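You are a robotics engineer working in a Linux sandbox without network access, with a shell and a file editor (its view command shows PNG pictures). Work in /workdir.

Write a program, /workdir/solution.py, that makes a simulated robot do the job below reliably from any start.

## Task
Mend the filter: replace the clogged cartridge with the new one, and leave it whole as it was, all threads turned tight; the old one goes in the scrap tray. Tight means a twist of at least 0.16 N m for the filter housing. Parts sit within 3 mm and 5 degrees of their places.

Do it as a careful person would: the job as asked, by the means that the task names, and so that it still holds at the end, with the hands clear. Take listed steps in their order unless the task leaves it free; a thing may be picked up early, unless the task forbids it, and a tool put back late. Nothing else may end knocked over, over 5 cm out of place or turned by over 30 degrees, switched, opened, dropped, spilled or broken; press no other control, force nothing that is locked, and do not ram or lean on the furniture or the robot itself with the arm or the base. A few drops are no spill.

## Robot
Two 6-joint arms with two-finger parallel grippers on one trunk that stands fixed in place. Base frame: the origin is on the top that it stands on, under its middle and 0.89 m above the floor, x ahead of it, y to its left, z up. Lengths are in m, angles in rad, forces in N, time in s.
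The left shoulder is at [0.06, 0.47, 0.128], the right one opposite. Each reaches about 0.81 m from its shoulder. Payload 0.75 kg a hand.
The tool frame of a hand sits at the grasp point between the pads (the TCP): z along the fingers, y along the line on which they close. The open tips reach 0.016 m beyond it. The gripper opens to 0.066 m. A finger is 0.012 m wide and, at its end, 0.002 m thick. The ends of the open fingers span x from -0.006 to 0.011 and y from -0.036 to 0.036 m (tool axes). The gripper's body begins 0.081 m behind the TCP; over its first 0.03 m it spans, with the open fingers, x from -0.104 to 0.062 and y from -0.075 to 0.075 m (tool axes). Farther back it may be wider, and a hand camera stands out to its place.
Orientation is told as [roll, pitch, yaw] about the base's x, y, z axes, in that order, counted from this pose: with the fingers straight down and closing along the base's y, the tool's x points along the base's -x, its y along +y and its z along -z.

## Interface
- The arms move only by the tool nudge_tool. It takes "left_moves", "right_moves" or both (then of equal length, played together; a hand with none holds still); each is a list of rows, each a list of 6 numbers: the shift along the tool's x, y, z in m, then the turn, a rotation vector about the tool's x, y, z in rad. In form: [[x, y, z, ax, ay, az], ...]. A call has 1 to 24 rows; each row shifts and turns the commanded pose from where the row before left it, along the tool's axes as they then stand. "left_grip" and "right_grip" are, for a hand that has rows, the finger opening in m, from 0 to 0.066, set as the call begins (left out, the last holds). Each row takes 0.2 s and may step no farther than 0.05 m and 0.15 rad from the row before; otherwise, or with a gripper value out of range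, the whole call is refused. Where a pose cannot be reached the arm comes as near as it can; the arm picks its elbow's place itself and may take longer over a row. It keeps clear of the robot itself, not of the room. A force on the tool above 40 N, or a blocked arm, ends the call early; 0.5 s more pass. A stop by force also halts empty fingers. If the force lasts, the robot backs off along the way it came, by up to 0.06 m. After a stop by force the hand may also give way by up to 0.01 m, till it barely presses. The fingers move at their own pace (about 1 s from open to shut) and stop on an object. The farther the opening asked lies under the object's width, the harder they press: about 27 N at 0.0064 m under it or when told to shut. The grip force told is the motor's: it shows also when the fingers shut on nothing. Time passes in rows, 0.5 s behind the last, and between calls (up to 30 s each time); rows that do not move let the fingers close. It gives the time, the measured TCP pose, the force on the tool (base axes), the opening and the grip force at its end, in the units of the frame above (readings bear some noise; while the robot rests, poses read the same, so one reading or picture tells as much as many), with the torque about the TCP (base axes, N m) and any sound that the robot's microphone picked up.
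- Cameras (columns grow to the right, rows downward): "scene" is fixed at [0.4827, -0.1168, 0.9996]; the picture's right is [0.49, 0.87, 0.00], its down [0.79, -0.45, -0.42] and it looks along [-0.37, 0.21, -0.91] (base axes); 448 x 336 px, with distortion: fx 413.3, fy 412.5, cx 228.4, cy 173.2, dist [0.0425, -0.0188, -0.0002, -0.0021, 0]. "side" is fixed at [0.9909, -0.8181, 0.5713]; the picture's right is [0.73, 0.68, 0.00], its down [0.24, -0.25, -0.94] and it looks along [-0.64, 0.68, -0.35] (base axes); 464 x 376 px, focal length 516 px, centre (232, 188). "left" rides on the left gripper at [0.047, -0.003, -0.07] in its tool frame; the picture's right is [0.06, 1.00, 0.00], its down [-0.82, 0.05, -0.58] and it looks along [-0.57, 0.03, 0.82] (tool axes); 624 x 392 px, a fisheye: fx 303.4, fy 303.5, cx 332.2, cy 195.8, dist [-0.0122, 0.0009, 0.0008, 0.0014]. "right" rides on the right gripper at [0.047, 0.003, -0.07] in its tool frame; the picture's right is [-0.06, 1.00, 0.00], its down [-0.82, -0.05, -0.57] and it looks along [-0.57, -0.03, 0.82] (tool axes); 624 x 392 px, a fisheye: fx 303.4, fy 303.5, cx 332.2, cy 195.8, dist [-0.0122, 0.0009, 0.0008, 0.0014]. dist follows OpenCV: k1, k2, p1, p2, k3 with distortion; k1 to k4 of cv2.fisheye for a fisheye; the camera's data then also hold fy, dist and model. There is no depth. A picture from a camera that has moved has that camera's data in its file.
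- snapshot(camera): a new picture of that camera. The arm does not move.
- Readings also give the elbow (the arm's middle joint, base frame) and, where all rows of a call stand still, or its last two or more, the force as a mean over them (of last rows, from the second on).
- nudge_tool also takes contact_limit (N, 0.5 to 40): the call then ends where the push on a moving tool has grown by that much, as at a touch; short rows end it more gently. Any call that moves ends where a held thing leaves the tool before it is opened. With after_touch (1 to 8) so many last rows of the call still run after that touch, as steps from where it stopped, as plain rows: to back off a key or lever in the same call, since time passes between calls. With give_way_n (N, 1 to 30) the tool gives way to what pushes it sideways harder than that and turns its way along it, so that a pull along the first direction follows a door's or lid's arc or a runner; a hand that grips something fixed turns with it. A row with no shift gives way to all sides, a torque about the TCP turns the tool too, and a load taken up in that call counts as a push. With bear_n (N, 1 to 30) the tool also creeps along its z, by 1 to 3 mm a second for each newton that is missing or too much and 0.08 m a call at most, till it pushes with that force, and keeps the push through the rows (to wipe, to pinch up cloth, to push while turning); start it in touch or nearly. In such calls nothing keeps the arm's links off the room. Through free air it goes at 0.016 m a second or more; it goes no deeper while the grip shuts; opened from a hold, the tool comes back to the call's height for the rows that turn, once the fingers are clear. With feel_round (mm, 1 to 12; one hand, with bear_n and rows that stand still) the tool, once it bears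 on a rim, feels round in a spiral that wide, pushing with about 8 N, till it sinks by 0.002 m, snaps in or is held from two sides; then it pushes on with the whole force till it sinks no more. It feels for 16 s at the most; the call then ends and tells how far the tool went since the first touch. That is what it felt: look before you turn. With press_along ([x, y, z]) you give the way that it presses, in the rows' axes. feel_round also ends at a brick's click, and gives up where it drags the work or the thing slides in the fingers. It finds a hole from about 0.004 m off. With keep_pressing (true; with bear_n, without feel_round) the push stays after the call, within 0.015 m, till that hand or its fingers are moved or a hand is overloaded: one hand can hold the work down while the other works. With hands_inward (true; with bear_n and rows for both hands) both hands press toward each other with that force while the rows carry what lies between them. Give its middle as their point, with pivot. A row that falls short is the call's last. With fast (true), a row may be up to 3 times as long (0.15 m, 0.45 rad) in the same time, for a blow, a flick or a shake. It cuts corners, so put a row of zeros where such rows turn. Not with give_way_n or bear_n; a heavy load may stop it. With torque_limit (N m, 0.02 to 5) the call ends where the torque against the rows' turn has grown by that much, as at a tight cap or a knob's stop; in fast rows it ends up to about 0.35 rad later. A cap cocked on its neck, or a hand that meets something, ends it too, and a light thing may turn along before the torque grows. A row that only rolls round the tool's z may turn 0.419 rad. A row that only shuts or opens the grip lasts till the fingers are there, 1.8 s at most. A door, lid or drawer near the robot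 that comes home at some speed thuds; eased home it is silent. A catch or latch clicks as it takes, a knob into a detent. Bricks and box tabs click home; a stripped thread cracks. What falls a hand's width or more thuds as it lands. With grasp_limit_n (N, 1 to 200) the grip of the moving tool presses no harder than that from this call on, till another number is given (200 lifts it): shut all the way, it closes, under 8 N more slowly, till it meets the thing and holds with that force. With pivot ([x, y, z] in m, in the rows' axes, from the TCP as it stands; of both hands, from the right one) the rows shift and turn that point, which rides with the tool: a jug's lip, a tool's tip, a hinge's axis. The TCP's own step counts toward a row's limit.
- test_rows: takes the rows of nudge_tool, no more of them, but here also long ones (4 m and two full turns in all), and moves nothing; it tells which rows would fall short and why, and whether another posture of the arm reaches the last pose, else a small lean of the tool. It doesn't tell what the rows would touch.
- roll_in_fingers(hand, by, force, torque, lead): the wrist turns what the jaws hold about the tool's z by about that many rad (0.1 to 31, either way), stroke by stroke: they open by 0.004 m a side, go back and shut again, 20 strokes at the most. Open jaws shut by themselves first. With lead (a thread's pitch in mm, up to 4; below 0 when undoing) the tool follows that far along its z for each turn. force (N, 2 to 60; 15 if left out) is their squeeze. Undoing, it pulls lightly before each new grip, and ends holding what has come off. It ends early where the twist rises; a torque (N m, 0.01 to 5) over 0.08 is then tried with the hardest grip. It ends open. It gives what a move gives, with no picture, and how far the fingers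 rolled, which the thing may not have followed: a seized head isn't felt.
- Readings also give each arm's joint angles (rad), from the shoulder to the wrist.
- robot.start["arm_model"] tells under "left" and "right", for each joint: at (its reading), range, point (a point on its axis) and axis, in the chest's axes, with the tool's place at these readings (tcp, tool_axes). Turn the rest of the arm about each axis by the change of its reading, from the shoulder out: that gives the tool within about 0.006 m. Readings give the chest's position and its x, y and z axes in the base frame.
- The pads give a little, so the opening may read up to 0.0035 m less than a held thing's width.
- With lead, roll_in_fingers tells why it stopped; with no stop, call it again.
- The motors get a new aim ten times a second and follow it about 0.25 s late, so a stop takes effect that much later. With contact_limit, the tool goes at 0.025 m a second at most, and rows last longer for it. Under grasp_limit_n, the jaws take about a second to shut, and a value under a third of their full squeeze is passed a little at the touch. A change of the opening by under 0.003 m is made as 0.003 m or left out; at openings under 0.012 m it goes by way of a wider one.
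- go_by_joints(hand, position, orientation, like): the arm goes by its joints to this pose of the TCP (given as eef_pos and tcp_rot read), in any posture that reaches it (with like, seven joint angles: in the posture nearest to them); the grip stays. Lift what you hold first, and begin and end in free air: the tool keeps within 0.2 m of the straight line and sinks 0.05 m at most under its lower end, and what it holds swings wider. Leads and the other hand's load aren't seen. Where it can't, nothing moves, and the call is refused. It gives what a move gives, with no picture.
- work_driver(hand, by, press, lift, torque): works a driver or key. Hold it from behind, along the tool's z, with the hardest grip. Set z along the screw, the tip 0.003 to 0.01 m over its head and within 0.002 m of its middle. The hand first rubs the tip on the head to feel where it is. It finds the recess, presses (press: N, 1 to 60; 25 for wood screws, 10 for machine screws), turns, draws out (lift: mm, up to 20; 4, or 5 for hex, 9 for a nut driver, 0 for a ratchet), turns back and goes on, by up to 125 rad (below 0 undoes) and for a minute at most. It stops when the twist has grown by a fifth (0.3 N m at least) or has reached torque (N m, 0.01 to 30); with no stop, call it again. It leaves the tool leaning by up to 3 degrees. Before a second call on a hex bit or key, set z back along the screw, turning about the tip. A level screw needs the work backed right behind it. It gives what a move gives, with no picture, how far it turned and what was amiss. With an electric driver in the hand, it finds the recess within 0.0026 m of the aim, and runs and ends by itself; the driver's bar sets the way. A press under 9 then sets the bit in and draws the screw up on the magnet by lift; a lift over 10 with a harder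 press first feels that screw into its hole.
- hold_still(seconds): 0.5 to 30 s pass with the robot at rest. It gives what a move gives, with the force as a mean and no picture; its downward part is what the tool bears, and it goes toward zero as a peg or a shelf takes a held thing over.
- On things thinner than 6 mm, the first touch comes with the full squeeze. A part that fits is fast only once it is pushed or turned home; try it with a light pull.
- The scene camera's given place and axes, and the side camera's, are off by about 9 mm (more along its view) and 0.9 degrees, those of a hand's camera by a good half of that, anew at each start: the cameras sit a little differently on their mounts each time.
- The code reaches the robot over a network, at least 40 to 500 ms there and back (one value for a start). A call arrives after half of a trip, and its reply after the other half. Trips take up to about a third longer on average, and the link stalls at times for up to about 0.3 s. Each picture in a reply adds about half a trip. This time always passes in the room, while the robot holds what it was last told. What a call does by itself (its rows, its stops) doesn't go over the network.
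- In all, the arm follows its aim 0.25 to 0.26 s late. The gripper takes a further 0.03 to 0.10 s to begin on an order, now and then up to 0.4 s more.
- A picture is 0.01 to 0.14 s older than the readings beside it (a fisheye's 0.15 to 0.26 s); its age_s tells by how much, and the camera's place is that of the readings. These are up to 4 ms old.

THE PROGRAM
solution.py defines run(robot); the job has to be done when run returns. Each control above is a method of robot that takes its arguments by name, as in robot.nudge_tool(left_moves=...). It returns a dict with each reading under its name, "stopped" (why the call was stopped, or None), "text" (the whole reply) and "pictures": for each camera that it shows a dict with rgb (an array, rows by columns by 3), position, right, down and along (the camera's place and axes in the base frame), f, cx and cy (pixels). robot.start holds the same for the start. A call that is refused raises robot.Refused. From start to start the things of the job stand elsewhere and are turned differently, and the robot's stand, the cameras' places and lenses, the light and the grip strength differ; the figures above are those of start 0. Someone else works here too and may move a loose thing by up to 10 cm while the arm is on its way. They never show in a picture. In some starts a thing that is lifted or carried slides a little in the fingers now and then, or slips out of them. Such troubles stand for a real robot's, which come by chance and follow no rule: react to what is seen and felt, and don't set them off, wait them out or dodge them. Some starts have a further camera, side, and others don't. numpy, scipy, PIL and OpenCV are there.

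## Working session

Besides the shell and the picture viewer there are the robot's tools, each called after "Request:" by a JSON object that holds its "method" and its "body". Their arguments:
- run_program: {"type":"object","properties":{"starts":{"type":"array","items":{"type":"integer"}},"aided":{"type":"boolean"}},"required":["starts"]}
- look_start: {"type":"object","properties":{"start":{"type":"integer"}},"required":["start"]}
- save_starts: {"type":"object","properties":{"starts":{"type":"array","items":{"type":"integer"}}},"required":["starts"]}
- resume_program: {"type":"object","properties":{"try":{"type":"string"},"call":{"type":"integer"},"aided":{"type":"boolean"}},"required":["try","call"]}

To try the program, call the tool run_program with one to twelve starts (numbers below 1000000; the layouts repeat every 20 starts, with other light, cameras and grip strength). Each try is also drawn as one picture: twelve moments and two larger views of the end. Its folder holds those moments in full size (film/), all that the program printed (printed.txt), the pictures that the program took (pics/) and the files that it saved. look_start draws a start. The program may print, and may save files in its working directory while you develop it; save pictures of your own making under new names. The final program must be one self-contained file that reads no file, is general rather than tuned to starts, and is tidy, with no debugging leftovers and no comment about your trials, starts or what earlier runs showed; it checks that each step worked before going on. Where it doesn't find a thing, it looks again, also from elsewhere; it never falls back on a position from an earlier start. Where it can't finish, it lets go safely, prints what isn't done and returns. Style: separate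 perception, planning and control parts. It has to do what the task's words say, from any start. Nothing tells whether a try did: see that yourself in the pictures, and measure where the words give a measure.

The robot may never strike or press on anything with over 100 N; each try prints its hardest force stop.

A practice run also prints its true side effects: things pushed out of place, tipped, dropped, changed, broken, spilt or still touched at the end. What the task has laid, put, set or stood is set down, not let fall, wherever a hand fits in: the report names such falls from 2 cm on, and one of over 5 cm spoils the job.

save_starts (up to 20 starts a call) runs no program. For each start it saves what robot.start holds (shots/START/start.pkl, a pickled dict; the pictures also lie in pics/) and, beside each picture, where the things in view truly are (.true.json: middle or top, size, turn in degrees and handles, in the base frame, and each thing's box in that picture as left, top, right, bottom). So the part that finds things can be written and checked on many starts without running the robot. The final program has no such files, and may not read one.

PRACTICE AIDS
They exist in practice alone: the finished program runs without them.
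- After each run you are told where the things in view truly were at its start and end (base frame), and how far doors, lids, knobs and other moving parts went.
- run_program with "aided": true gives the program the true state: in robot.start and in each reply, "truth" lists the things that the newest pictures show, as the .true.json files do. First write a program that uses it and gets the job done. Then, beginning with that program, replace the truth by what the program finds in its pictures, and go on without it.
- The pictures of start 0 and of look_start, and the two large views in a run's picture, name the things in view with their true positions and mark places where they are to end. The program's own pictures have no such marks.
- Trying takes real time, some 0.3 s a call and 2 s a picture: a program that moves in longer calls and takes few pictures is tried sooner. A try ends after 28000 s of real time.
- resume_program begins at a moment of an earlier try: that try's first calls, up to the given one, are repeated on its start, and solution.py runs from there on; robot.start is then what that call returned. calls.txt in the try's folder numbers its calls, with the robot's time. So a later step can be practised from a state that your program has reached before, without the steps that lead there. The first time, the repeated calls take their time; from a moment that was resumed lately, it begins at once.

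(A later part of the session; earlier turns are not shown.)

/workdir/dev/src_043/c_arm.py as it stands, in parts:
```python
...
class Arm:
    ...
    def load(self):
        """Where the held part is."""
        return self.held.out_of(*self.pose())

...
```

```bash
cd /workdir && cat src/a_head.py src/c_arm.py
```

```text
"""Replace the clogged cartridge of a counter-top water filter.

The file has four parts: geometry, perception (from pictures to places), control (from places to
robot calls) and planning (the steps of the job). Lengths are in metres, angles in radians.
"""
from contextlib import suppress
from dataclasses import dataclass, replace

import cv2
import numpy as np
from scipy.optimize import least_squares
from scipy.spatial.transform import Rotation

# ================================================================ geometry

UP = np.array([0.0, 0.0, 1.0])
FINGERS_DOWN = np.diag([-1.0, 1.0, -1.0])


def unit(vector):
    return np.asarray(vector, float) / np.linalg.norm(vector, axis=-1, keepdims=True)


def turn(vector):
    return cv2.Rodrigues(np.array(vector, float))[0]


def turn_vector(matrix):
    return Rotation.from_matrix(matrix).as_rotvec()


def heading(yaw):
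    return np.array([np.cos(yaw), np.sin(yaw), 0.0])


def yaw_from(yaw, direction):
    """The turn about the vertical from a yaw to a direction."""
    return np.arctan2(direction @ heading(yaw + np.pi / 2), direction @ heading(yaw))


def at_height(point, z):
    return np.array([point[0], point[1], z])


def level_distance(a, b):
    return np.linalg.norm(np.asarray(a)[..., :2] - np.asarray(b)[..., :2], axis=-1)


def tool_axes(yaw, lean=0.0):
    """Fingers down with the camera behind them as seen along yaw; a lean points them ahead."""
    return turn(yaw * UP) @ turn([0, -lean, 0]) @ FINGERS_DOWN


def grid(centre, reach, step):
    """A level square of points round centre, as an array of rows by columns by 3."""
    ticks = np.arange(-round(reach / step), round(reach / step) + 1) * step
    x, y = np.meshgrid(ticks, ticks, indexing="ij")
    return np.stack([x, y, 0 * x], -1) + centre


@dataclass(frozen=True)
class Pose:
    """Where a round part is: the middle of its top and its axis. From a picture also the turn of its
    flutes and the share of its edges that were found."""
    top: np.ndarray
    axis: np.ndarray
    spin: float = 0.0
    support: float = 0.0

    def below(self, depth):
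        return self.top - depth * self.axis

    def out_of(self, pos, rot):
        """This pose, given in the frame (pos, rot), told in the outer frame."""
        return replace(self, top=pos + rot @ self.top, axis=rot @ self.axis)

    def into(self, pos, rot):
        return replace(self, top=(self.top - pos) @ rot, axis=self.axis @ rot)



# ================================================================= control

JOINTS = [0, 1, 3, 4, 5, 6]  # the readings hold a seventh joint that this arm doesn't have
SHOULDER, WRIST = 1, [3, 4]
PLAY = np.array([0.005, 0.009, 0.007, 0.0015, 0.0025, 0.004])  # how far friction lets a joint trail its aim
OFFSET_DOUBT = np.array([0.01, 0.012, 0.015, 0.035, 0.045, 0.03])  # how far a joint may lie from its reading
WRIST_LIMIT = 2.13
STILL = [0.0] * 6
OPEN = 0.066
FAIR_FIT, NEAR_FIT, GOOD_FIT = 0.33, 0.4, 0.45  # support needed for a hint, for what is closely expected, and else
TRUNK_FOOT = 0.095  # what looks like a round part so near the trunk's axis is the trunk's own foot


class Trouble(Exception):
    """A step can't be finished."""


class Slipped(Trouble):
    """The held part has left the fingers."""


@dataclass(frozen=True)
class Sighting:
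    """A part's pose in tool axes, and the joints' readings at which it was seen."""
    joints: np.ndarray
    pose: Pose


class Linkage:
    """Where an arm's joints put its tool, and back."""

    def __init__(self, model, chest):
        self.zero = np.array(model["at"])[JOINTS]
        self.axes = unit(np.array(model["axis"])[JOINTS])
        self.points = np.array(model["point"])[JOINTS] + chest
        self.tcp = np.array(model["tcp"]) + chest
        self.rot = turn(turn_vector(np.transpose(model["tool_axes"])))
        self.shoulder, elbow, wrist = self.points[[1, 2, 4]]
        self.stretch = 0.975 * (np.linalg.norm(elbow - self.shoulder) + np.linalg.norm(wrist - elbow))
        self.hand = np.linalg.norm(self.tcp - wrist)

    def chain(self, joints):
        """The tool's place and axes, and how each joint shifts and turns it."""
        rot, shift, axes, points = np.eye(3), np.zeros(3), [], []
        for axis, point, angle in zip(self.axes, self.points, joints - self.zero):
            axes.append(rot @ axis)
            points.append(rot @ point + shift)
            step = turn(axes[-1] * angle)
            rot, shift = step @ rot, step @ (shift - points[-1]) + points[-1]
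        tcp = rot @ self.tcp + shift
        return tcp, rot @ self.rot, np.vstack([np.cross(axes, tcp - points).T, np.transpose(axes)])

    def tool(self, joints):
        return self.chain(joints)[:2]

    def solve(self, pos, rot, joints):
        for _ in range(30):
            at, axes, slopes = self.chain(joints)
            step = np.linalg.lstsq(slopes, np.r_[pos - at, turn_vector(rot @ axes.T)], rcond=1e-3)[0]
            joints = joints + step / max(1, np.abs(step).max() / 0.3)
            if np.abs(step).max() < 0.002:
                break
        return joints

    def bearing(self, point):
        """The yaw that points from the shoulder to a place."""
        return np.arctan2(point[1] - self.shoulder[1], point[0] - self.shoulder[0])

    def within_reach(self, pos, rot, joints):
        """The joints for a pose, with the fingers leaned outward as far as the arm needs to get there."""
        outward = turn(0.005 * np.cross(heading(self.bearing(pos)), UP))
        for _ in range(240):
            if np.linalg.norm(pos - self.hand * rot[:, 2] - self.shoulder) < self.stretch:
                joints = self.solve(pos, rot, joints)
                if joints[4] < WRIST_LIMIT:
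                    return joints
            rot = outward @ rot
        raise Trouble("a place is out of reach")


class Arm:
    """One arm with its hand and camera. It learns from what the camera sees how far the joints lie from
    their readings, so all places given to it or told by it are true places in the base frame."""

    def __init__(self, robot, side):
        self.robot, self.side = robot, side
        self.linkage = Linkage(robot.start["arm_model"][side], np.array(robot.start["chest position"]))
        self.inward = -np.sign(self.linkage.shoulder[1])
        self.offsets, self.doubt = np.zeros(6), np.diag(OFFSET_DOUBT ** 2)
        self.joints = self.linkage.zero
        self.read(robot.start)
        self.aim, self.lags = self.joints, np.array([-PLAY, PLAY])
        view, (pos, rot) = View(robot.start["pictures"][side]), self.pose()
        self.given_mount = self.mount = (view.origin - pos) @ rot, view.axes @ rot
        self.seating, self.drags = 0.5, []
        self.shape = self.held = None

    # ---- readings

    def read(self, reply):
        rot = Rotation.from_euler("xyz", reply[self.side + "_tcp_rot"]).as_matrix() @ FINGERS_DOWN
        joints = np.array(reply[self.side + "_joint angles"])[JOINTS]
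        joints = self.linkage.solve(np.array(reply[self.side + "_eef_pos"]), rot, joints)
        self.doubt = self.doubt + np.diag(OFFSET_DOUBT ** 2) * 0.1 * np.abs(joints - self.joints)[:5].max()
        self.joints, self.gap = joints, reply[self.side + "_finger_gap"]
        self.torque = np.array(reply[self.side + "_ft_torque"]) @ rot[:, 2]

    def pose(self):
        return self.linkage.tool(self.joints + self.offsets)

    def load(self):
        """Where the held part is."""
        return self.held.out_of(*self.pose())

    def foot(self):
        """Where the held part's lower end is."""
        return self.load().below(self.shape.length)

    def doubts(self):
        """How far the tool's lean and its height may be off."""
        slopes = self.linkage.chain(self.joints)[2]
        spread = np.sqrt(np.diag(slopes @ self.doubt @ slopes.T))
        return spread[3:5].max(), spread[2]

    # ---- moving

    def send(self, rows, grip=None, **options):
        """Play rows; tell why they were stopped, or None."""
        if grip is not None:
            options[self.side + "_grip"] = float(grip)
        for first in range(0, len(rows), 24):
            self.reply = self.robot.nudge_tool(**{self.side + "_moves": rows[first:first + 24]}, **options)
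            self.read(self.reply)
            stopped = self.reply["stopped"] or ("out of reach" if "out of reach" in self.reply["text"] else None)
            if stopped:
                self.aim = self.joints
            if self.held and (self.gap < 0.03 or "left the tool" in str(stopped)):
                raise Slipped(f"the {self.shape.name} has slipped out of the fingers")
            if stopped:
                return stopped
        return None

    def follow(self, path, free=True, **options):
        """Take the joints' readings along a path, each joint led by the lag that it has in the way it goes.
        In free air the lags are learnt, and a stop is a trouble; else tell why it was stopped, or None."""
        start, lag, ways, rows = self.joints, self.aim - self.joints, np.zeros(6, int), []
        at, along = self.linkage.tool(self.aim)
        for before, joints in zip([start] + path, path):
            ways = np.where(np.abs(joints - before) > 0.0008 / len(path), np.int32(np.sign(joints - before)), ways)
            self.aim = joints + np.choose(ways + 1, [self.lags[0], lag, self.lags[1]])
            to, turned = self.linkage.tool(self.aim)
            row = np.r_[(to - at) @ along, turn_vector(along.T @ turned)]
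            parts = int(max(np.linalg.norm(row[:3]) / 0.048, np.linalg.norm(row[3:]) / 0.145)) + 1
            rows += [(row / parts).tolist()] * parts
            at, along = to, turned
        stopped = self.send(rows + [STILL] * 2, **options)
        if free and stopped:
            raise Trouble(f"the {self.side} arm was stopped: {stopped}")
        if free:
            self.learn_lags(ways, np.abs(self.joints - start)[:5].max())
        return stopped

    def learn_lags(self, ways, travel):
        for joint in np.flatnonzero(ways):
            way, lags = int(ways[joint] > 0), self.lags[:, joint]
            miss = self.aim[joint] - self.joints[joint] - lags[way]
            lags[way] += 0.8 * miss
            width = (lags[way] - lags[1 - way] - miss * min(0.8, travel / 0.3)) * ways[joint]
            lags[1 - way] = lags[way] - ways[joint] * np.clip(width, PLAY[joint], 3 * PLAY[joint])

    def go(self, pos, rot, pace=0.035, **options):
        """Move the tool straight to a pose."""
        start, axes = self.pose()
        way, twist, path = pos - start, turn_vector(rot @ axes.T), [self.joints + self.offsets]
        count = int(np.ceil(1.5 * max(np.linalg.norm(way) / pace, np.linalg.norm(twist) / 0.09))) + 2
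        for share in np.arange(1, count + 1) / count:
            share = share ** 2 * (3 - 2 * share)
            path.append(self.linkage.within_reach(start + share * way, turn(share * twist) @ axes, path[-1]))
        return self.follow([joints - self.offsets for joints in path[1:]], **options)

    def settle(self, pos, rot, within, pace=0.035):
        """Move the tool to a pose through free air, and again while it falls short."""
        for _ in range(3):
            self.go(pos, rot, pace)
            if np.linalg.norm(self.pose()[0] - pos) < within:
                return

    def swing(self, joints, angles, **options):
        """Turn some joints a little, while friction holds the others."""
        step = np.zeros(6)
        step[joints] = angles
        count = int(np.abs(step).max() / 0.01) + 2
        return self.follow([self.joints + step * (i + 1) / count for i in range(count)], **options)

    def slopes(self, point):
        """How each joint shifts a point that rides with the tool."""
        pos, _, slopes = self.linkage.chain(self.joints + self.offsets)
        return slopes[:3] + np.cross(slopes[3:].T, point - pos).T

    def landing(self, point, height):
        """Where a point that rides with the tool comes to a height if only the shoulder turns."""
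        arc = self.slopes(point)[:, SHOULDER]
        return point + arc * (height - point[2]) / arc[2]

    def trim(self, point, target, within):
        """Bring a point that rides with the tool over a target, with the wrist, which has the least play."""
        for _ in range(4):
            miss = (target - point())[:2]
            if np.linalg.norm(miss) < within:
                return
            self.swing(WRIST, np.clip(np.linalg.solve(self.slopes(point())[:2, WRIST], miss), -0.03, 0.03))

    def dip(self, point, height):
        """Lower a point that rides with the tool to a height or onto what is there, with the shoulder alone."""
        self.swing(SHOULDER, (height - point[2]) / self.slopes(point)[2, SHOULDER], free=False)

    def roll(self, angle, pace=0.3):
        """Turn the tool about its own z; above 0 tightens."""
        count = int(abs(angle) / pace) + 1
        self.aim = self.aim + np.eye(6)[5] * angle * np.sign(self.linkage.axes[5] @ self.linkage.rot[:, 2])
        self.send([[0.0, 0.0, 0.0, 0.0, 0.0, angle / count]] * count + [STILL] * 2)
        if not self.held:
            self.drags.append(abs(self.torque))

    def twist(self):
        """How hard the hand tightens what it holds, without the wrist's own friction."""
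        return -self.torque - np.median(self.drags)

    def grip(self, opening):
        self.shape = self.held = None
        self.send([STILL], opening)

    def carrying(self, foot):
        """The tool's pose that holds its part upright with the lower end at a place. The hand faces away from
        the shoulder; with a part held crosswise it needs more room, and faces ahead."""
        rot = tool_axes(self.linkage.bearing(foot) if self.held.axis[2] < -0.75 else 0.0)
        tilt = np.cross(rot @ self.held.axis, UP)
        rot = turn(unit(tilt + 1e-9) * np.arccos(np.clip(rot[2] @ self.held.axis, -1, 1))) @ rot
        return foot - rot @ self.held.below(self.shape.length), rot

    # ---- looking

    def look(self):
        """A new picture of the hand's camera, with the fingers left out."""
        picture = self.robot.snapshot(camera=self.side)["pictures"][self.side]
        view, (origin, axes) = View(picture), self.given_mount
        rot = turn(turn_vector(view.axes.T @ axes))
        self.joints = self.linkage.solve(view.origin - rot @ origin, rot, self.joints)
        if self.seating < 0.8 and self.gap > 0.055:
            *mount, seating = seat_camera(View(picture, origin, axes), self.gap)
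            if seating > self.seating:
                self.mount, self.seating = mount, seating
        pos, rot = self.pose()
        view = View(picture, pos + rot @ self.mount[0], self.mount[1] @ rot.T)
        hide_fingers(view, pos + finger_outlines(self.gap) @ rot.T)
        return view

    def sight(self, view, shape, top, reach, height_doubt=0.002):
        """Find a standing part within reach of where its top is expected in the newest view, or None."""
        lean_doubt, own_height_doubt = self.doubts()
        found = search(view, shape, Pose(top, UP), reach, lean_doubt + 0.01, own_height_doubt + height_doubt)
        needed = NEAR_FIT if reach < 0.02 else GOOD_FIT
        if found.support < needed or level_distance(found.top, np.zeros(3)) < TRUNK_FOOT:
            return None
        return Sighting(self.joints, found.into(*self.pose()))

    def place(self, sighting, height=None, offsets=None):
        """Where a sighted part is; if its height is known, where the line of sight meets that."""
        pos, rot = self.linkage.tool(sighting.joints + (self.offsets if offsets is None else offsets))
        pose, eye = sighting.pose.out_of(pos, rot), pos + rot @ self.mount[0]
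        if height is None:
            return pose
        return replace(pose, top=eye + (pose.top - eye) * (height - eye[2]) / (pose.top[2] - eye[2]))

    def learn(self, misfit, noise):
        """Change the joints' offsets so that misfit(offsets) shrinks, unless it is too great to believe."""
        miss = misfit(self.offsets)
        slopes = np.transpose([(misfit(self.offsets + 1e-4 * e) - miss) / 1e-4 for e in np.eye(6)])
        weight = np.linalg.inv(slopes @ self.doubt @ slopes.T + noise ** 2 * np.eye(len(miss)))
        if miss @ weight @ miss < 16:
            gain = self.doubt @ slopes.T @ weight
            self.offsets, self.doubt = self.offsets - gain @ miss, self.doubt - gain @ slopes @ self.doubt

    def learn_from(self, sighting, shape, height, earlier=None):
        """Learn from a part that stands upright, at a known height, and has not moved since an earlier sighting."""
        distance = np.linalg.norm(sighting.pose.top - self.mount[0])
        if shape.body and sighting.pose.support > 0.65:
            self.learn(lambda offsets: self.place(sighting, None, offsets).axis[:2], 0.005 + 0.06 * distance)
        self.learn(lambda offsets: self.place(sighting, None, offsets).top[2:] - height, 0.2 * distance ** 2)
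        if earlier:
            self.learn(lambda offsets: (self.place(sighting, height, offsets).top
                                        - self.place(earlier, height, offsets).top)[:2], 0.001)
```

```bash
cd /workdir && cat src/d_handle.py
```

```text
# ============================================= planning: handling one part

PLATE_HEIGHT = 0.025
RIM_HEIGHT = 0.037
TRAY_FLOOR = 0.004
SPOUT_HEIGHT = 0.196
TRAVEL_HEIGHT = 0.25
TRUNK_ROOM = 0.125
GENTLE = 16  # newtons, a little over what the joints' friction adds to the force that is read
VIEWPOINTS = ((-0.035, 0), (-0.11, 0), (-0.05, 0.08), (-0.05, -0.08), (0.04, 0))  # ahead and aside
VIEWPOINTS_PAST_LOAD = ((-0.045, 0.09), (-0.045, -0.09), (-0.12, 0.09), (-0.12, -0.09))


class Part:
    """What is known of a standing part: its pose, whether it surely stands upright with its top at that
    height, and an arm's last sighting of it there."""

    def __init__(self, shape, top):
        self.shape = shape
        self.move_to(top)

    def move_to(self, top, sure=True):
        self.top, self.axis, self.sure, self.sightings = np.array(top), UP, sure, {}


class Lost(Trouble):
    """A part isn't seen standing anywhere near."""

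    def __init__(self, part):
        super().__init__(f"the {part.shape.name} can't be found")
        self.part = part


def in_work_area(arm, places):
    """Which places lie on an arm's own side of the trunk, or just before it."""
    ahead, outward = places[..., 0], -arm.inward * places[..., 1]
    return (ahead > 0.05) & (ahead < 0.34) & (outward > 0.08 - 0.6 * ahead) & (outward < 0.38)


def rolling_range(arm):
    """The places of the counter from which an arm can fetch a part that has rolled away."""
    places = grid([0.23, 0.0, 0.0], 0.6, 0.008)
    span = level_distance(places, arm.linkage.shoulder)
    return places[(np.abs(places[..., 0] - 0.23) < 0.26) & (span > 0.1) & (span < 0.62)
                  & (level_distance(places, np.zeros(3)) > 0.075)]


def observe(arm, part, reach, view=None):
    """Look for a part near where it was; tell whether it was found, high enough to be standing."""
    height, earlier = part.top[2] if part.sure else None, part.sightings.get(arm.side)
    guess = arm.place(earlier, height).top if earlier else part.top
    sighting = arm.sight(view or arm.look(), part.shape, guess, reach, 0.002 if part.sure else 0.015)
    if not sighting or arm.place(sighting, height).top[2] < part.shape.length - 0.015:
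        return False
    if part.sure:
        arm.learn_from(sighting, part.shape, height, earlier)
    pose = arm.place(sighting, height)
    part.top, part.axis, part.sightings = pose.top, UP if part.sure else pose.axis, {arm.side: sighting}
    return True


def way_to_neck(arm, foot):
    """The way from the housing's foot, held near a place by the other arm, to the neck under it, or None."""
    view = arm.look()
    housing = arm.sight(view, FOOT, foot, 0.04)
    if not housing:
        return None
    hide_part(view, FOOT, arm.place(housing))
    neck = arm.sight(view, NECK, arm.place(housing).below(foot[2] - RIM_HEIGHT), 0.012)
    return neck and arm.place(neck, RIM_HEIGHT).top - arm.place(housing, foot[2]).top


def travel(arm, pos, rot):
    """Go to a pose over the tops of all things."""
    start, axes = arm.pose()
    if level_distance(start, pos) > 0.03 and start[2] < TRAVEL_HEIGHT - 0.02:
        arm.go(at_height(start, TRAVEL_HEIGHT), axes)
    arm.go(pos, rot)


def rest(arm):
    """Park an arm out of the way of the other one and of the fixed cameras."""
    travel(arm, np.array([0.3, -0.42 * arm.inward, 0.33]), tool_axes(0))


def show_fingertips(arm, place):
    """Show the hand's camera its fingertips against the counter, from more sides if need be."""
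    for back, yaw in ((0.04, 1.9), (0.04, 1.3), (0.12, 2.1), (0.12, 1.5), (0.04, 0.7), (0.12, 0.9)):
        if arm.seating >= 0.8:
            return
        over = place - back * heading(arm.linkage.bearing(place))
        travel(arm, at_height(over, TRAVEL_HEIGHT), tool_axes(yaw * arm.inward))
        arm.look()


def spot(arm, part, yaw):
    """Find a part from above, past what the hand holds; where it isn't where it was, look all round."""
    around, level = part.top, arm.foot()[2] if arm.held else TRAVEL_HEIGHT
    for ahead, aside in VIEWPOINTS_PAST_LOAD if arm.held else VIEWPOINTS:
        over = at_height(around + ahead * heading(yaw) + aside * heading(yaw - arm.inward * np.pi / 2), level)
        if aside and level_distance(over, np.zeros(3)) < TRUNK_ROOM:
            continue
        if arm.held:
            carry(arm, over)
            view = check_load(arm)
        else:
            travel(arm, over, tool_axes(yaw))
            view = arm.look()
        if observe(arm, part, 0.04, view) or observe(arm, part, 0.14, view):
            return
    raise Lost(part)


def centre(arm, part, rot):
    """Bring the open fingers round the top of a part."""
    if np.linalg.norm(arm.pose()[0] - part.top) > 0.0025 or np.linalg.norm(arm.pose()[1] - rot) > 0.02:
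        arm.settle(part.top, rot, 0.0025, 0.02)
    arm.trim(lambda: arm.pose()[0], part.top, 0.001)


def straddle(arm, part, yaw, lean):
    """Go down on a part, looking on the way; tell whether it is between the fingers."""
    arm.go(part.top - 0.04 * tool_axes(yaw, 0.4)[:, 2], tool_axes(yaw, lean))
    if not observe(arm, part, 0.025):
        return False
    for _ in range(3):
        centre(arm, part, tool_axes(yaw, lean))
        if not observe(arm, part, 0.015):
            return False
        if level_distance(arm.pose()[0], part.top) < 0.0015 and abs(arm.pose()[0][2] - part.top[2]) < 0.003:
            break
    return True


def reach_for(arm, part, lean=0.0, yaw=None):
    """Find a part and get it between the fingers, turned to a yaw or else away from the shoulder."""
    def facing():
        return arm.linkage.bearing(part.top) if yaw is None else yaw
    expected = part.top
    for _ in range(2):
        if level_distance(arm.pose()[0], part.top) > 0.03 or not part.sightings:
            spot(arm, part, facing())
        if straddle(arm, part, facing(), lean):
            return
        part.move_to(expected, part.sure)
    raise Lost(part)


def take(arm, part):
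    """Shut the fingers on the part between them."""
    held = Pose(part.top, part.axis).into(*arm.pose())
    arm.grip(0)
    arm.shape, arm.held = part.shape, Pose(held.top * [1, 0, 1], unit(held.axis * [1, 0, 1]))
    if not 0.034 < arm.gap < 0.045:
        raise Slipped(f"the fingers have missed the {part.shape.name}")


def follows(arm, rise):
    """Raise or lower the held part a little; tell whether it is free to go."""
    pos, rot = arm.pose()
    arm.go(pos + rise * UP, rot, abs(rise) / 2, free=False)
    return (arm.pose()[0][2] - pos[2]) / rise > 0.45


def check_load(arm):
    """See how the held part sits in the fingers, and return the view past it."""
    view = arm.look()
    found = search(view, arm.shape, arm.load(), 0.008, 0.03, 0.004)
    if found.support < 0.6:
        found = best_fit([found, search_in_fingers(view, arm.shape, *arm.pose())])
    if found.support > GOOD_FIT:
        arm.held = found.into(*arm.pose())
    hide_part(view, arm.shape, arm.load())
    return view


def carry(arm, place, within=0.02, pace=0.035):
    """Hold the part upright with its lower end at a place."""
    arm.settle(*arm.carrying(place), within, pace)


def lower(arm, place, pace=0.005):
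    """Take the held part's lower end down to a place, or onto what is in the way; tell how far over it it is."""
    arm.go(*arm.carrying(place), pace, free=False)
    return arm.foot()[2] - place[2]


def open_fingers(arm):
    """Let the held part settle in an eased grip, open the fingers and see that it has come away from both."""
    shape, load = arm.shape, arm.load()
    for _ in range(3):
        arm.grip(min(arm.gap + 0.004, OPEN))
        arm.grip(OPEN)
        found = search(arm.look(), shape, load, 0.02, 0.06, 0.004)
        if found.support < GOOD_FIT or abs(found.into(*arm.pose()).top[1]) < 0.009:
            return
        arm.grip(0)


def release(arm):
    """Open the hand and raise it off the part."""
    if arm.held and arm.gap > 0.03:
        open_fingers(arm)
    if arm.held or arm.gap < OPEN - 0.002:
        arm.grip(OPEN)
    pos, rot = arm.pose()
    arm.go(pos + 0.04 * UP, rot, 0.02)


def set_down(arm, part, place):
    """Stand the held part on a place, and draw the hand back."""
    carry(arm, at_height(place, arm.foot()[2]))
    carry(arm, place + 0.04 * UP)
    check_load(arm)
    carry(arm, place + 0.012 * UP, 0.004, 0.015)
    if lower(arm, at_height(arm.foot(), place[2] - 0.005)) > 0.013:
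        raise Trouble(f"the {part.shape.name} doesn't come to stand")
    part.move_to(at_height(arm.foot(), place[2] + part.shape.length))
    release(arm)
    if not observe(arm, part, 0.02):
        spot(arm, part, arm.linkage.bearing(part.top))


def feel_down(arm, pos, rot):
    """Come down on a pose from over the tops of all things, gently; tell whether the way was free."""
    pos_now, rot_now = arm.pose()
    arm.go(at_height(pos_now, TRAVEL_HEIGHT), rot_now)
    arm.go(at_height(pos, TRAVEL_HEIGHT), rot)
    arm.go(at_height(pos, TRAVEL_HEIGHT - 0.02), rot)
    return not arm.go(pos, rot, 0.01, free=False, contact_limit=GENTLE)


def find_lying(arm, part, lying):
    """The pose of a part that seems to lie at about a pose, or None. Its ends differ most from the side."""
    for close in (False, True):
        middle = lying.below(part.shape.length / 2)
        height = middle[2] + part.shape.length if close else TRAVEL_HEIGHT - 0.025
        bearing = arm.linkage.bearing(middle)
        yaw = bearing + yaw_from(bearing, lying.axis) % np.pi - np.pi / 2
        feel_down(arm, at_height(middle - 0.15 * height * heading(yaw), height), tool_axes(yaw))
        lying = search_lying(arm.look(), part.shape, grid(middle, 0.04, 0.004))
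        if lying.support < GOOD_FIT or lying.axis[2] > 0.9:
            return None
    return lying


def take_lying(arm, part, lying, lean):
    """Grip a lying part by its top end and lift it; tell whether the hand had room for that at a lean."""
    bearing = arm.linkage.bearing(lying.top)
    rot = tool_axes(bearing + np.clip(yaw_from(bearing, lying.axis), -2.8, 2.8), lean)
    grasp = lying.below(0.008) - 0.004 * rot[:, 2]
    if not feel_down(arm, grasp, rot) and arm.pose()[0][2] > grasp[2] + 0.008:
        return False
    part.top, part.axis = lying.top, lying.axis
    take(arm, part)
    arm.go(at_height(grasp, TRAVEL_HEIGHT), rot, 0.02)
    arm.go(at_height(grasp, TRAVEL_HEIGHT), tool_axes(bearing, max(lean, 0)))
    return True


def stand_up(arm, part, lying, place):
    """Stand a lying part on a place. The fingers have to lean toward the part's foot for that; where there
    is no room for it, the part is only laid on the place, to be sought again."""
    leans = (-0.45, 0.0, 0.45) if lying.axis[2] < 0.4 else (0.0, 0.45, -0.45)
    lean = next((lean for lean in leans if take_lying(arm, part, lying, lean)), None)
    if lean is None:
        raise Trouble(f"the {part.shape.name} lies where the hand can't get at it")
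    if arm.held.axis[2] > -0.25:
        feel_down(arm, place + [0.4 * part.shape.length, 0, part.shape.radius], tool_axes(0, lean))
        release(arm)
        raise Lost(part)
    arm.go(at_height(place, TRAVEL_HEIGHT), tool_axes(0))
    carry(arm, place + 0.08 * UP)
    set_down(arm, part, place)


def let_go(arm, part):
    """Lower what the hand still holds till it stands, open the fingers and note where the part is to be sought."""
    while arm.gap > 0.03 and arm.foot()[2] > -0.005 and follows(arm, -0.012):
        pass
    stayed = level_distance(arm.pose()[0], part.top) < 0.05
    part.move_to(at_height(arm.pose()[0], part.top[2] if stayed else part.shape.length + 0.015), sure=False)
    release(arm)


def needed_lean(arm, pos):
    """How far the fingers have to lean outward to get to a place."""
    bearing = arm.linkage.bearing(pos)
    joints = arm.linkage.within_reach(pos, tool_axes(bearing), arm.joints)
    return np.arcsin(arm.linkage.tool(joints)[1][:, 2] @ heading(bearing))
```

```bash
cd /workdir && cat src/e_job.py
```

```text
# ========================================= planning: the steps of the job

THREAD_RISE = 0.009
STROKE = 2.1
SNUG, FIRM = 0.1, 0.22  # twists on the housing, in N m
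OVER_CARTRIDGE = PLATE_HEIGHT + NEW.length + 0.02
IN_TRAY = 0.07
ATTEMPTS = 10


class Job:
    """The main arm, on the scrap tray's side, does all but fit the new cartridge; that is the helper's."""

    def __init__(self, robot):
        self.robot = robot
        self.arms = [Arm(robot, side) for side in ("left", "right")]
        self.parts, self.tight, self.scrapped = {}, None, False

    def attempt(self, step):
        """Do a step, afresh after each trouble; return the last trouble, or None once it has worked."""
        last = fallen = None
        for _ in range(ATTEMPTS):
            try:
                if fallen:
                    self.pick_up_fallen(fallen)
                fallen = None
                return step()
            except (Trouble, self.robot.Refused) as trouble:
                last = trouble
                if isinstance(trouble, Lost) and trouble.part.shape in LYING:
                    fallen = trouble.part
                self.free_hands()
        return last

    def free_hands(self):
        """Set down what the hands hold and raise them clear."""
        for arm in self.arms:
            try:
                if arm.held:
                    let_go(arm, self.parts[arm.shape])
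                arm.grip(OPEN)
                pos, rot = arm.pose()
                arm.go(at_height(pos, max(pos[2], TRAVEL_HEIGHT)), rot)
            except (Trouble, self.robot.Refused):
                arm.grip(OPEN)

    def pick_up_fallen(self, part):
        """If a part has fallen over, stand it up again, unless it lies where it belongs."""
        arm = self.helper if part.shape is NEW else self.main
        lying = self.find_fallen(arm, part)
        if not lying:
            return
        if part.shape is HOUSING:
            stand_up(arm, part, lying, self.parking_place())
        elif part.shape is NEW:
            stand_up(arm, part, lying, at_height(self.spares_tray, TRAY_FLOOR))
        elif level_distance(lying.below(OLD.length / 2), self.scrap_tray) > IN_TRAY:
            stand_up(arm, part, lying, at_height(self.scrap_tray, TRAY_FLOOR))
        else:
            self.scrapped = True

    def rest_arms(self):
        for arm in self.arms:
            rest(arm)

    # ---- finding the things

    def overview(self, camera="scene"):
        return View(self.robot.snapshot(camera=camera)["pictures"][camera])

    def overviews(self):
        """Pictures of the counter, from ever more places."""
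        for camera in ("scene", "side"):
            if camera in self.robot.start["pictures"]:
                yield self.overview(camera)
        for arm in self.arms:
            travel(arm, np.array([0.24, -0.26 * arm.inward, 0.33]), tool_axes(2.4 * arm.inward))
            view = arm.look()
            rest(arm)
            yield view

    def survey(self):
        """Find the trays and the housing, and share the work between the arms."""
        self.rest_arms()
        self.views = []
        for view in self.overviews():
            self.views.append(view)
            self.scrap_tray, self.spares_tray = (find_tray(self.views, *tray) for tray in (SCRAP_TRAY, SPARES_TRAY))
            if self.scrap_tray is not None and self.spares_tray is not None:
                self.main, self.helper = self.arms if self.scrap_tray[1] > self.spares_tray[1] else self.arms[::-1]
                self.parts[NEW] = Part(NEW, at_height(self.spares_tray, TRAY_FLOOR + NEW.length))
                return self.find_housing()
        raise Trouble("the trays can't be found")

    def find_housing(self):
        """Try the places before the trunk that look most like the knob, with the hand's camera."""
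        arm, middle = self.main, np.array([0.25, 0.0, PLATE_HEIGHT + HOUSING.length])
        for top in likely_tops(self.views[0], HOUSING, Pose(middle, UP), 0.15, 3):
            housing = self.parts[HOUSING] = Part(HOUSING, top)
            show_fingertips(arm, top)
            with suppress(Trouble):
                spot(arm, housing, arm.linkage.bearing(top))
                self.neck = Part(NECK, at_height(housing.top, RIM_HEIGHT))
                return
        raise Trouble("the housing can't be found")

    def find_fallen(self, arm, part):
        """The pose of a part that lies somewhere within an arm's reach, or None."""
        self.rest_arms()
        guesses = [search_lying(view, part.shape, rolling_range(arm)) for view in self.overviews()]
        for guess in sorted(guesses, key=lambda guess: -guess.support):
            lying = guess.support > FAIR_FIT and find_lying(arm, part, guess)
            if lying:
                return lying
        return None

    def parking_place(self):
        """Bare counter for the housing, near the filter and in easy reach."""
        away = level_distance(COUNTER, self.neck.top)
        span = level_distance(COUNTER, self.main.linkage.shoulder)
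        usable = ((away > 0.125) & (level_distance(COUNTER, np.zeros(3)) > 0.15) & (span > 0.17) & (span < 0.48)
                  & in_work_area(self.main, COUNTER))
        score = np.where(usable, np.minimum(room_on_counter(self.views), 0.07) - 0.03 * away, -1)
        if score.max() < 0.03:
            raise Trouble("there is no room to stand the housing")
        return COUNTER.reshape(-1, 3)[np.argmax(score)]

    # ---- working the thread

    def stroke_yaw(self, direction):
        """The yaw at which a stroke begins that tightens (direction 1) or undoes (-1)."""
        return (self.main.inward + direction) * STROKE / 2

    def stroke(self, direction, work):
        """Grip the knob, work it, go back with open fingers and look."""
        arm, housing = self.main, self.parts[HOUSING]
        centre(arm, housing, tool_axes(self.stroke_yaw(direction)))
        take(arm, housing)
        before = arm.pose()[1]
        work()
        arm.grip(0.06)
        arm.roll(-turn_vector(before.T @ arm.pose()[1])[2], 0.4)
        housing.move_to(housing.top, sure=False)
        if not observe(arm, housing, 0.015):
            release(arm)
            reach_for(arm, housing, yaw=self.stroke_yaw(direction))

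    def rise(self):
        """How far the housing's top lies over where it was when tight."""
        return self.parts[HOUSING].top[2] - self.main.place(self.tight).top[2]

    def unscrew(self):
        """Undo the housing till it rises no more."""
        arm, housing = self.main, self.parts[HOUSING]
        reach_for(arm, housing, yaw=self.stroke_yaw(-1))
        self.tight, rises = self.tight or housing.sightings[arm.side], [-np.inf] * 2
        for _ in range(16):
            self.stroke(-1, lambda: arm.roll(-STROKE))
            rises.append(self.rise())
            if rises[-1] > THREAD_RISE - 0.0025 and rises[-1] - rises[-3] < 0.0012:
                self.neck.move_to(at_height(housing.top, RIM_HEIGHT))
                self.parts[OLD] = Part(OLD, at_height(housing.top, PLATE_HEIGHT + OLD.length))
                housing.move_to(at_height(housing.top, PLATE_HEIGHT + HOUSING.length + THREAD_RISE))
                return release(arm)
        raise Trouble("the housing doesn't come loose")

    def screw_on(self):
        """Do the housing up, in short turns once it resists, till it twice takes a firm twist."""
        arm, housing, twists = self.main, self.parts[HOUSING], [0.0]

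        def wind():
            left = STROKE
            while left > 0 and min(twists[-2:]) < FIRM:
                step = 0.07 if max(twists[-3:]) > SNUG else 0.3
                arm.roll(step, 0.16)
                twists.append(arm.twist())
                left -= step
        reach_for(arm, housing, yaw=self.stroke_yaw(1))
        for _ in range(14):
            self.stroke(1, wind)
            if min(twists[-2:]) >= FIRM and self.rise() < 0.003:
                release(arm)
                return rest(arm)
        raise Trouble("the housing doesn't come tight")

    # ---- moving the parts

    def take_housing(self):
        arm, housing = self.main, self.parts[HOUSING]
        reach_for(arm, housing, max(0.2, needed_lean(arm, self.neck.top + (NEW.length + HOUSING.length + 0.01) * UP)))
        take(arm, housing)

    def lift_housing(self):
        for height in (0.07, 0.11, OVER_CARTRIDGE):
            carry(self.main, at_height(self.parts[HOUSING].top, height), pace=0.02)

    def park_housing(self):
        """Lift the loose housing off the cartridge and stand it on the counter."""
        place = self.parking_place()
        self.take_housing()
        if not follows(self.main, 0.02):
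            self.free_hands()
            self.unscrew()
            raise Trouble("the thread still holds the housing")
        self.lift_housing()
        set_down(self.main, self.parts[HOUSING], place)

    def scrap_old(self):
        """Draw the clogged cartridge out of the neck and stand it in the scrap tray."""
        arm, old = self.main, self.parts[OLD]
        if self.scrapped:
            return rest(arm)
        reach_for(arm, old, max(0.1, needed_lean(arm, old.top + 0.04 * UP)))
        if old.sure and old.top[2] > TRAY_FLOOR + OLD.length + 0.01:
            self.neck.move_to(at_height(old.top, RIM_HEIGHT))
        take(arm, old)
        carry(arm, at_height(old.top, RIM_HEIGHT + 0.02), pace=0.01)
        carry(arm, at_height(old.top, HOUSING.length + 0.02))
        self.hover_over_scrap_tray()
        set_down(arm, old, at_height(self.scrap_tray, TRAY_FLOOR))
        rest(arm)
        tray = find_tray([self.overview()], *SCRAP_TRAY)
        if tray is not None and level_distance(tray, old.top) > IN_TRAY:
            self.scrap_tray, old.sure = tray, False
            raise Trouble("the clogged cartridge isn't in the scrap tray")

    def hover_over_scrap_tray(self):
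        """Carry the load over the scrap tray, as it stands now."""
        arm, level = self.main, self.main.foot()[2]
        for aside in (0.0, 0.0, 0.1, 0.0, 0.16, 0.0):
            carry(arm, at_height(self.scrap_tray + [aside, 0, 0], level))
            tray = find_tray([check_load(arm), self.overview()], *SCRAP_TRAY)
            if tray is not None:
                self.scrap_tray = tray
                if level_distance(tray, arm.foot()) < 0.04:
                    return
        raise Trouble("the scrap tray can't be found")

    def fit_new(self):
        """Take the new cartridge from its tray, over the spout, and stand it in the neck."""
        arm, new, neck = self.helper, self.parts[NEW], self.neck
        show_fingertips(arm, new.top)
        reach_for(arm, new, max(0.1, needed_lean(arm, neck.top + (NEW.length + 0.02) * UP)),
                  0.0 if level_distance(new.top, arm.linkage.shoulder) < 0.35 else None)
        take(arm, new)
        arm.go(arm.pose()[0] + (SPOUT_HEIGHT + 0.025 - arm.foot()[2]) * UP, arm.pose()[1])
        spot(arm, neck, arm.linkage.bearing(neck.top))
        carry(arm, at_height(neck.top, SPOUT_HEIGHT + 0.025))
        carry(arm, neck.top + 0.07 * UP)
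        observe(arm, neck, 0.02, check_load(arm))
        if not any(self.enter_neck() for _ in range(4)):
            carry(arm, at_height(neck.top, SPOUT_HEIGHT + 0.025))
            set_down(arm, new, new.top - NEW.length * UP)
            raise Trouble("the new cartridge doesn't go into the neck")
        new.move_to(at_height(neck.top, PLATE_HEIGHT + NEW.length), sure=False)
        release(arm)
        if not observe(arm, new, 0.02):
            spot(arm, new, arm.linkage.bearing(new.top))
        if new.top[2] > PLATE_HEIGHT + NEW.length + 0.006 or level_distance(new.top, neck.top) > 0.01:
            raise Trouble("the new cartridge doesn't sit in the neck")
        new.move_to(at_height(new.top, PLATE_HEIGHT + NEW.length))
        rest(arm)

    def enter_neck(self):
        """Aim the held cartridge at the neck by sight and lower it; tell whether it went in."""
        arm, neck = self.helper, self.neck

        def landing():
            return arm.landing(arm.foot(), RIM_HEIGHT - 0.002)
        carry(arm, neck.top + 0.012 * UP, 0.004, 0.02)
        for _ in range(3):
            observe(arm, neck, 0.015, check_load(arm))
            if level_distance(landing(), neck.top) < 0.0006:
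                break
            arm.trim(landing, neck.top, 0.0004)
        arm.dip(arm.foot(), RIM_HEIGHT - 0.008)
        return lower(arm, at_height(neck.top, PLATE_HEIGHT - 0.006), 0.004) < RIM_HEIGHT - PLATE_HEIGHT

    def refit_housing(self):
        """Stand the housing over the new cartridge, on its thread."""
        arm, housing, neck = self.main, self.parts[HOUSING], self.neck
        rest(self.helper)
        self.take_housing()
        self.lift_housing()
        self.slip_over_cartridge()
        for yaw in (2.4, 2.7, 2.0):
            if self.aim_at_neck(yaw * self.helper.inward):
                break
        arm.dip(arm.foot(), RIM_HEIGHT - 0.01)
        rest(self.helper)
        housing.move_to(at_height(neck.top, arm.load().top[2]), sure=False)
        release(arm)
        reach_for(arm, housing, yaw=self.stroke_yaw(1))
        if self.rise() > THREAD_RISE + 0.0025 or level_distance(housing.top, neck.top) > 0.03:
            raise Trouble("the housing doesn't seat on the neck")

    def slip_over_cartridge(self):
        """Bring the held housing down round the new cartridge, to just over the neck."""
        arm, new, neck = self.main, self.parts[NEW], self.neck
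        spot(arm, new, arm.linkage.bearing(new.top))
        neck.move_to(at_height(new.top, RIM_HEIGHT))
        for height in (OVER_CARTRIDGE, OVER_CARTRIDGE - 0.012):
            carry(arm, at_height(neck.top, height), 0.004, 0.02)
            arm.trim(arm.foot, neck.top, 0.0015)
        if lower(arm, at_height(neck.top, new.top[2] - 0.015)) > 0.009:
            carry(arm, at_height(neck.top, OVER_CARTRIDGE))
            set_down(arm, self.parts[HOUSING], self.parking_place())
            raise Trouble("the housing doesn't go over the cartridge")
        for height in (0.075, RIM_HEIGHT + 0.014):
            carry(arm, at_height(neck.top, height), 0.004, 0.02)
            arm.trim(arm.foot, neck.top, 0.002)
        check_load(arm)

    def aim_at_neck(self, yaw):
        """The housing hides the neck from the hand that holds it, so aim it by what the helper sees of
        the two when it faces along a yaw; tell whether it saw them."""
        arm, helper, neck = self.main, self.helper, self.neck

        def landing():
            return arm.landing(arm.foot(), RIM_HEIGHT)
        travel(helper, at_height(neck.top - 0.22 * heading(yaw), TRAVEL_HEIGHT), tool_axes(yaw))
        for _ in range(3):
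            way = way_to_neck(helper, arm.foot())
            if way is None:
                return False
            neck.move_to(arm.foot() + way)
            miss = level_distance(landing(), neck.top)
            arm.trim(landing, neck.top, 0.0008)
            if miss < 0.003:
                break
        return True


def run(robot):
    job = Job(robot)
    steps = [(job.survey, "find the filter and the trays"),
             (job.unscrew, "unscrew the housing"),
             (job.park_housing, "take the housing off"),
             (job.scrap_old, "put the clogged cartridge in the scrap tray"),
             (job.fit_new, "fit the new cartridge"),
             (job.refit_housing, "put the housing back"),
             (job.screw_on, "turn the housing tight")]
    for done, (step, _) in enumerate(steps):
        trouble = job.attempt(step)
        if trouble:
            print(f"Stopped: {trouble}. Not done: {'; '.join(name for _, name in steps[done:])}.")
            return
    print("The filter has its new cartridge and is tight; the old one is in the scrap tray.")
```

```bash
cd /workdir && ls runs | tail -8 && ls runs/048* && cat dev/tail.py dev/exp_drop.py dev/exp_432.py && python3 -c "
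import pickle
s=pickle.load(open('shots/0/start.pkl','rb'))
print(s['arm_model']['left']['range'], s['arm_model']['right']['range'])"; ls shots
```

```text
048_start16
048_start17
048_start2
048_start3
048_start5
048_start6
048_start8
048_start9
runs/048_start0:
calls.txt
film
film.png
moves.pkl
pics
pics.pkl
printed.txt
solution.py
trace.txt

runs/048_start1:
calls.txt
film
film.png
moves.pkl
pics
pics.pkl
printed.txt
solution.py
trace.txt

runs/048_start12:
calls.txt
film
film.png
moves.pkl
pics
pics.pkl
printed.txt
solution.py
trace.txt

runs/048_start13:
calls.txt
film
film.png
moves.pkl
pics
pics.pkl
printed.txt
solution.py
trace.txt

runs/048_start16:
calls.txt
film
film.png
moves.pkl
pics
pics.pkl
printed.txt
solution.py
trace.txt

runs/048_start17:
calls.txt
film
film.png
moves.pkl
pics
pics.pkl
printed.txt
solution.py
trace.txt

runs/048_start2:
calls.txt
film
film.png
moves.pkl
pics
pics.pkl
printed.txt
solution.py
trace.txt

runs/048_start3:
calls.txt
film
film.png
moves.pkl
pics
pics.pkl
printed.txt
solution.py
trace.txt

runs/048_start5:
calls.txt
film
film.png
moves.pkl
pics
pics.pkl
printed.txt
solution.py
trace.txt

runs/048_start6:
calls.txt
film
film.png
moves.pkl
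pics
pics.pkl
printed.txt
solution.py
trace.txt

runs/048_start8:
calls.txt
film
film.png
moves.pkl
pics
pics.pkl
printed.txt
solution.py
trace.txt

runs/048_start9:
calls.txt
film
film.png
moves.pkl
pics
pics.pkl
printed.txt
solution.py
trace.txt


# ---------------------------------------------------------------- development recorder (not in the final file)
import pickle, sys, traceback
np.set_printoptions(precision=4, suppress=True, linewidth=250)
_LOG, _PICS, _STATE = [], [], dict(truth={}, calls=0, t=0, pic=-1)
_MOVES = []
_NAMES = {"housing": "filter housing", "new cartridge": "new cartridge", "clogged cartridge": "clogged cartridge"}
def note(*a): _LOG.append(" ".join(str(x) for x in a))
def _mm(v): return np.round(np.asarray(v) * 1000, 1).tolist()
class _Robot:
    def __init__(s, r): s.r, s.start, s.Refused = r, r.start, r.Refused
    def __getattr__(s, name):
        def call(**kw):
            rep = getattr(s.r, name)(**kw); _STATE["calls"] += 1; _STATE["t"] = rep.get("t", _STATE["t"])
            if name == "snapshot":
                _STATE["pic"] += 1
                _STATE["truth"] = {t["name"]: t for t in rep.get("truth") or []}
                _PICS.append(dict(cam=kw["camera"], pic={k: v for k, v in rep["pictures"][kw["camera"]].items() if k != "rgb"},
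                                  png=cv2.imencode(".jpg", rep["pictures"][kw["camera"]]["rgb"], [1, 97])[1], truth=_STATE["truth"], fits=[], call=_STATE["calls"]))
            return rep
        return call
_send0 = Arm.send
def _send(s, rows, grip=None, **o):
    q0, a1 = s.joints, s.aim
    try: r = _send0(s, rows, grip, **o)
    except Slipped as e: note(f"#{_STATE['calls']} t{_STATE['t']} SLIP", e, _mm(s.pose()[0]), s.reply["text"].replace("\n", " | ")[:0], s.reply["stopped"], [l for l in s.reply["text"].split("\n") if "sound" in l]); raise
    _MOVES.append(dict(side=s.side, q0=q0, aim=a1, q1=s.joints, n=len(rows), o=o, grip=grip, stop=r, held=s.held is not None, lags=s.lags.copy(), ft=np.r_[s.reply[s.side + "_ft_force"], s.reply[s.side + "_ft_torque"]], J=s.linkage.chain(s.joints)[2], call=_STATE["calls"]))
    p, R = s.pose(); rep = s.reply
    extra = [l for l in rep["text"].split("\n") if l and not l.startswith(("left_", "right_", "chest", "t:", "truth"))]
    who = [f.name for f in traceback.extract_stack()[:-1] if not f.name.startswith(("_", "<", "run", "main", "follow", "swing", "settle"))][-3:]
    note(f"#{_STATE['calls']} t{rep['t']:.0f} {s.side[0]} {'/'.join(who)} n{len(rows)}", grip if grip is not None else "", {k: v for k, v in o.items() if k != 'press_along'} or "", "p", _mm(p), *(("foot", _mm(s.foot())) if s.held else ("gap", _mm(s.gap))), "Fz", rep[s.side + "_ft_force"][2], "Tz %.2f" % s.torque, ("STOP " + r[:110]) if r else "", [l[:150] for l in extra if l != r and not l.startswith("stopped")][1:] or "")
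    return r
Arm.send = _send
_search0 = search
def search(view, shape, guess, reach, *a):
    f = _search0(view, shape, guess, reach, *a)
    if shape in LYING.values(): return f
    t = _STATE["truth"].get(_NAMES.get(shape.name)); s = ""
    if t: s = "T %s tilt %s yaw %s err %s" % (t["centre"], t["tilt"], t["yaw"], _mm(f.below(shape.length / 2) - t["centre"] if shape.body and shape is not HOUSING else f.top - shape.length / 2 * UP - t["centre"]))
    note(f"   pic{_STATE['pic']} fit {shape.name} r{reach} sup {f.support:.2f} top", _mm(f.top), "d", _mm(f.top - guess.top), "ax", np.round(np.degrees(f.axis[:2]), 1), s)
    _PICS[-1]["fits"].append(dict(shape=shape.name, pose=(f.top, f.axis, f.spin, f.support), guess=(guess.top, guess.axis), reach=reach, args=a, origin=view.origin, axes=view.axes, clear=np.packbits(view.clear > 0)))
    return f
_look0 = Arm.look
def _look(s):
    old = s.seating; v = _look0(s)
    if s.seating != old: note("   seat", s.side, "%.2f" % s.seating, _mm(s.mount[0] - s.given_mount[0]))
    _PICS[-1].update(tool=s.pose(), gap=s.gap, joints=s.joints, offsets=s.offsets, mount=s.mount, held=s.held and (s.held.top, s.held.axis))
    return v
Arm.look = _look
_learn0 = Arm.learn_from
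def _learn(s, *a, **k):
    _learn0(s, *a, **k); note("      offs", np.round(s.offsets * 1000).astype(int).tolist(), "doubt", np.round(np.degrees(s.doubts()[0]), 1), _mm(s.doubts()[1]))
Arm.learn_from = _learn
def _step(name):
    f = getattr(Job, name)
    def _g(s, *a, **k):
        note("=====", name, "call", _STATE["calls"]); return f(s, *a, **k)
    setattr(Job, name, _g)
for _n in ("survey", "unscrew", "park_housing", "scrap_old", "fit_new", "refit_housing", "screw_on"): _step(_n)
_free0 = Job.free_hands
def _free(s):
    note("!!!!! TROUBLE", sys.exc_info()[1]); print("trouble at call", _STATE["calls"], sys.exc_info()[1]); return _free0(s)
Job.free_hands = _free
_tray0 = find_tray
def find_tray(views, colour, *a):
    t = _tray0(views, colour, *a); T = _STATE["truth"].get("scrap tray" if colour == "red" else "blue saucer tray")
    note("   tray", colour, len(views), None if t is None else _mm(t), T and T["centre"]); return t
_sif0 = search_in_fingers
def search_in_fingers(view, shape, pos, rot):
    f = _sif0(view, shape, pos, rot); note(f"   in fingers sup {f.support:.2f} top", _mm(f.top), "ax", np.round(np.degrees(f.axis[:2]), 1)); return f
_way0 = way_to_neck
def way_to_neck(arm, foot):
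    w = _way0(arm, foot); h, c = _STATE["truth"].get("filter housing"), _STATE["truth"].get("new cartridge")
    note("   WAY", None if w is None else _mm(w), "housing", h and (h["centre"], h["tilt"]), "cartridge", c and (c["centre"], c["tilt"])); return w
_sl0 = search_lying
def search_lying(view, shape, middles):
    f = _sl0(view, shape, middles); t = _STATE["truth"].get(_NAMES.get(shape.name))
    fl = fit_contours(view, LYING[shape], Pose(f.below(0.0978), -f.axis), 0.08, 0.01)
    note(f"   pic{_STATE['pic']} lying {shape.name} sup {f.support:.2f} flipped {fl.support:.2f} top", _mm(f.top), "axis", f.axis.round(2), t and (t["centre"], t["tilt"], "err", _mm(f.below(shape.length / 2) - t["centre"])))
    _PICS[-1]["fits"].append(dict(shape="lying " + shape.name, pose=(f.top, f.axis, f.spin, f.support), origin=view.origin, axes=view.axes, clear=np.packbits(view.clear > 0)))
    return f
_run0 = run
def run(robot):
    try: _run0(_Robot(robot))
    except Exception: traceback.print_exc(limit=-3, file=sys.stdout)
    print("calls", _STATE["calls"], "pics", len(_PICS), "t", _STATE["t"])
    open("trace.txt", "w").write("\n".join(_LOG) + "\n"); pickle.dump(_PICS, open("pics.pkl", "wb")); pickle.dump(_MOVES, open("moves.pkl", "wb"))

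# ---- practice only: let the housing and the new cartridge fall askew, and pick them up again
def _drop(job, arm, part, rng):
    take(arm, part); top = part.top.copy()
    arm.go(arm.pose()[0] + 0.07 * UP, arm.pose()[1])
    arm.go(arm.pose()[0], turn(0.3 * heading(rng.uniform(-np.pi, np.pi))) @ arm.pose()[1])
    arm.grip(OPEN); arm.go(arm.pose()[0] + 0.05 * UP, arm.pose()[1])
    part.move_to(top, sure=False); note("===== dropped", part.shape.name, _mm(top))
    def step():
        reach_for(arm, part, 0.2); take(arm, part)
        carry(arm, at_height(part.top, 0.03)); arm.go(arm.pose()[0] - 0.026 * UP, arm.pose()[1], 0.005, free=False); release(arm)
    print(part.shape.name, "result:", job.attempt(step)); rest(arm)
def _run0(robot):
    job = Job(robot)
    rng = np.random.default_rng(int(abs(robot.start["left_eef_pos"][0] * 1e5 + robot.start["right_eef_pos"][1] * 1e6)))
    for step in (job.survey, job.unscrew, job.park_housing): assert not job.attempt(step)
    assert not job.attempt(lambda: reach_for(job.main, job.parts[HOUSING], 0.2))
    try: _drop(job, job.main, job.parts[HOUSING], rng)
    except Trouble as e: print("drop failed", e); job.free_hands(); rest(job.main)
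    arm, new = job.helper, job.parts[NEW]
    show_fingertips(arm, new.top)
    reach_for(arm, new, 0.1, 0.0 if level_distance(new.top, arm.linkage.shoulder) < 0.35 else None)
    _drop(job, arm, new, rng); job.overview()

# ---- practice only: go on from the moment after the slip
def _run0(robot):
    now = robot.start
    robot.start = pickle.load(open("/workdir/shots/432/start.pkl", "rb"))
    job = Job(robot)
    for arm in job.arms:
        arm.joints = np.array(now[arm.side + "_joint angles"])[JOINTS]; arm.read(now); arm.aim = arm.joints
    job.main, job.helper = job.arms
    job.spares_tray, job.scrap_tray = np.array([0.172, -0.272, 0]), np.array([0.085, 0.257, 0])
    job.views = [View(robot.start["pictures"]["scene"])]
    job.neck = Part(NECK, [0.155, 0.025, RIM_HEIGHT])
    job.parts[NEW] = Part(NEW, [0.155, 0.025, 0.13])
    job.parts[HOUSING] = Part(HOUSING, [0.313, 0.063, 0.136]); job.parts[HOUSING].sure = False
    job.main.offsets = np.array([0, -2, 3, 33, -4, 83]) / 1000
    job.main.look()
    def step():
        job.take_housing(); job.lift_housing()
    print(job.attempt(step))
[[-3.05433, 3.05433], [-1.81514, 1.22173], [0.0, 0.0], [0.03491, 3.10669], [-3.05433, 3.05433], [-1.8326, 2.19911], [-3.05433, 3.05433]] [[-3.05433, 3.05433], [-1.81514, 1.22173], [0.0, 0.0], [0.03491, 3.10669], [-3.05433, 3.05433], [-1.8326, 2.19911], [-3.05433, 3.05433]]
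0
1
10
11
12
13
14
15
16
17
18
19
2
217
3
4
432
5
6
7
8
9
```

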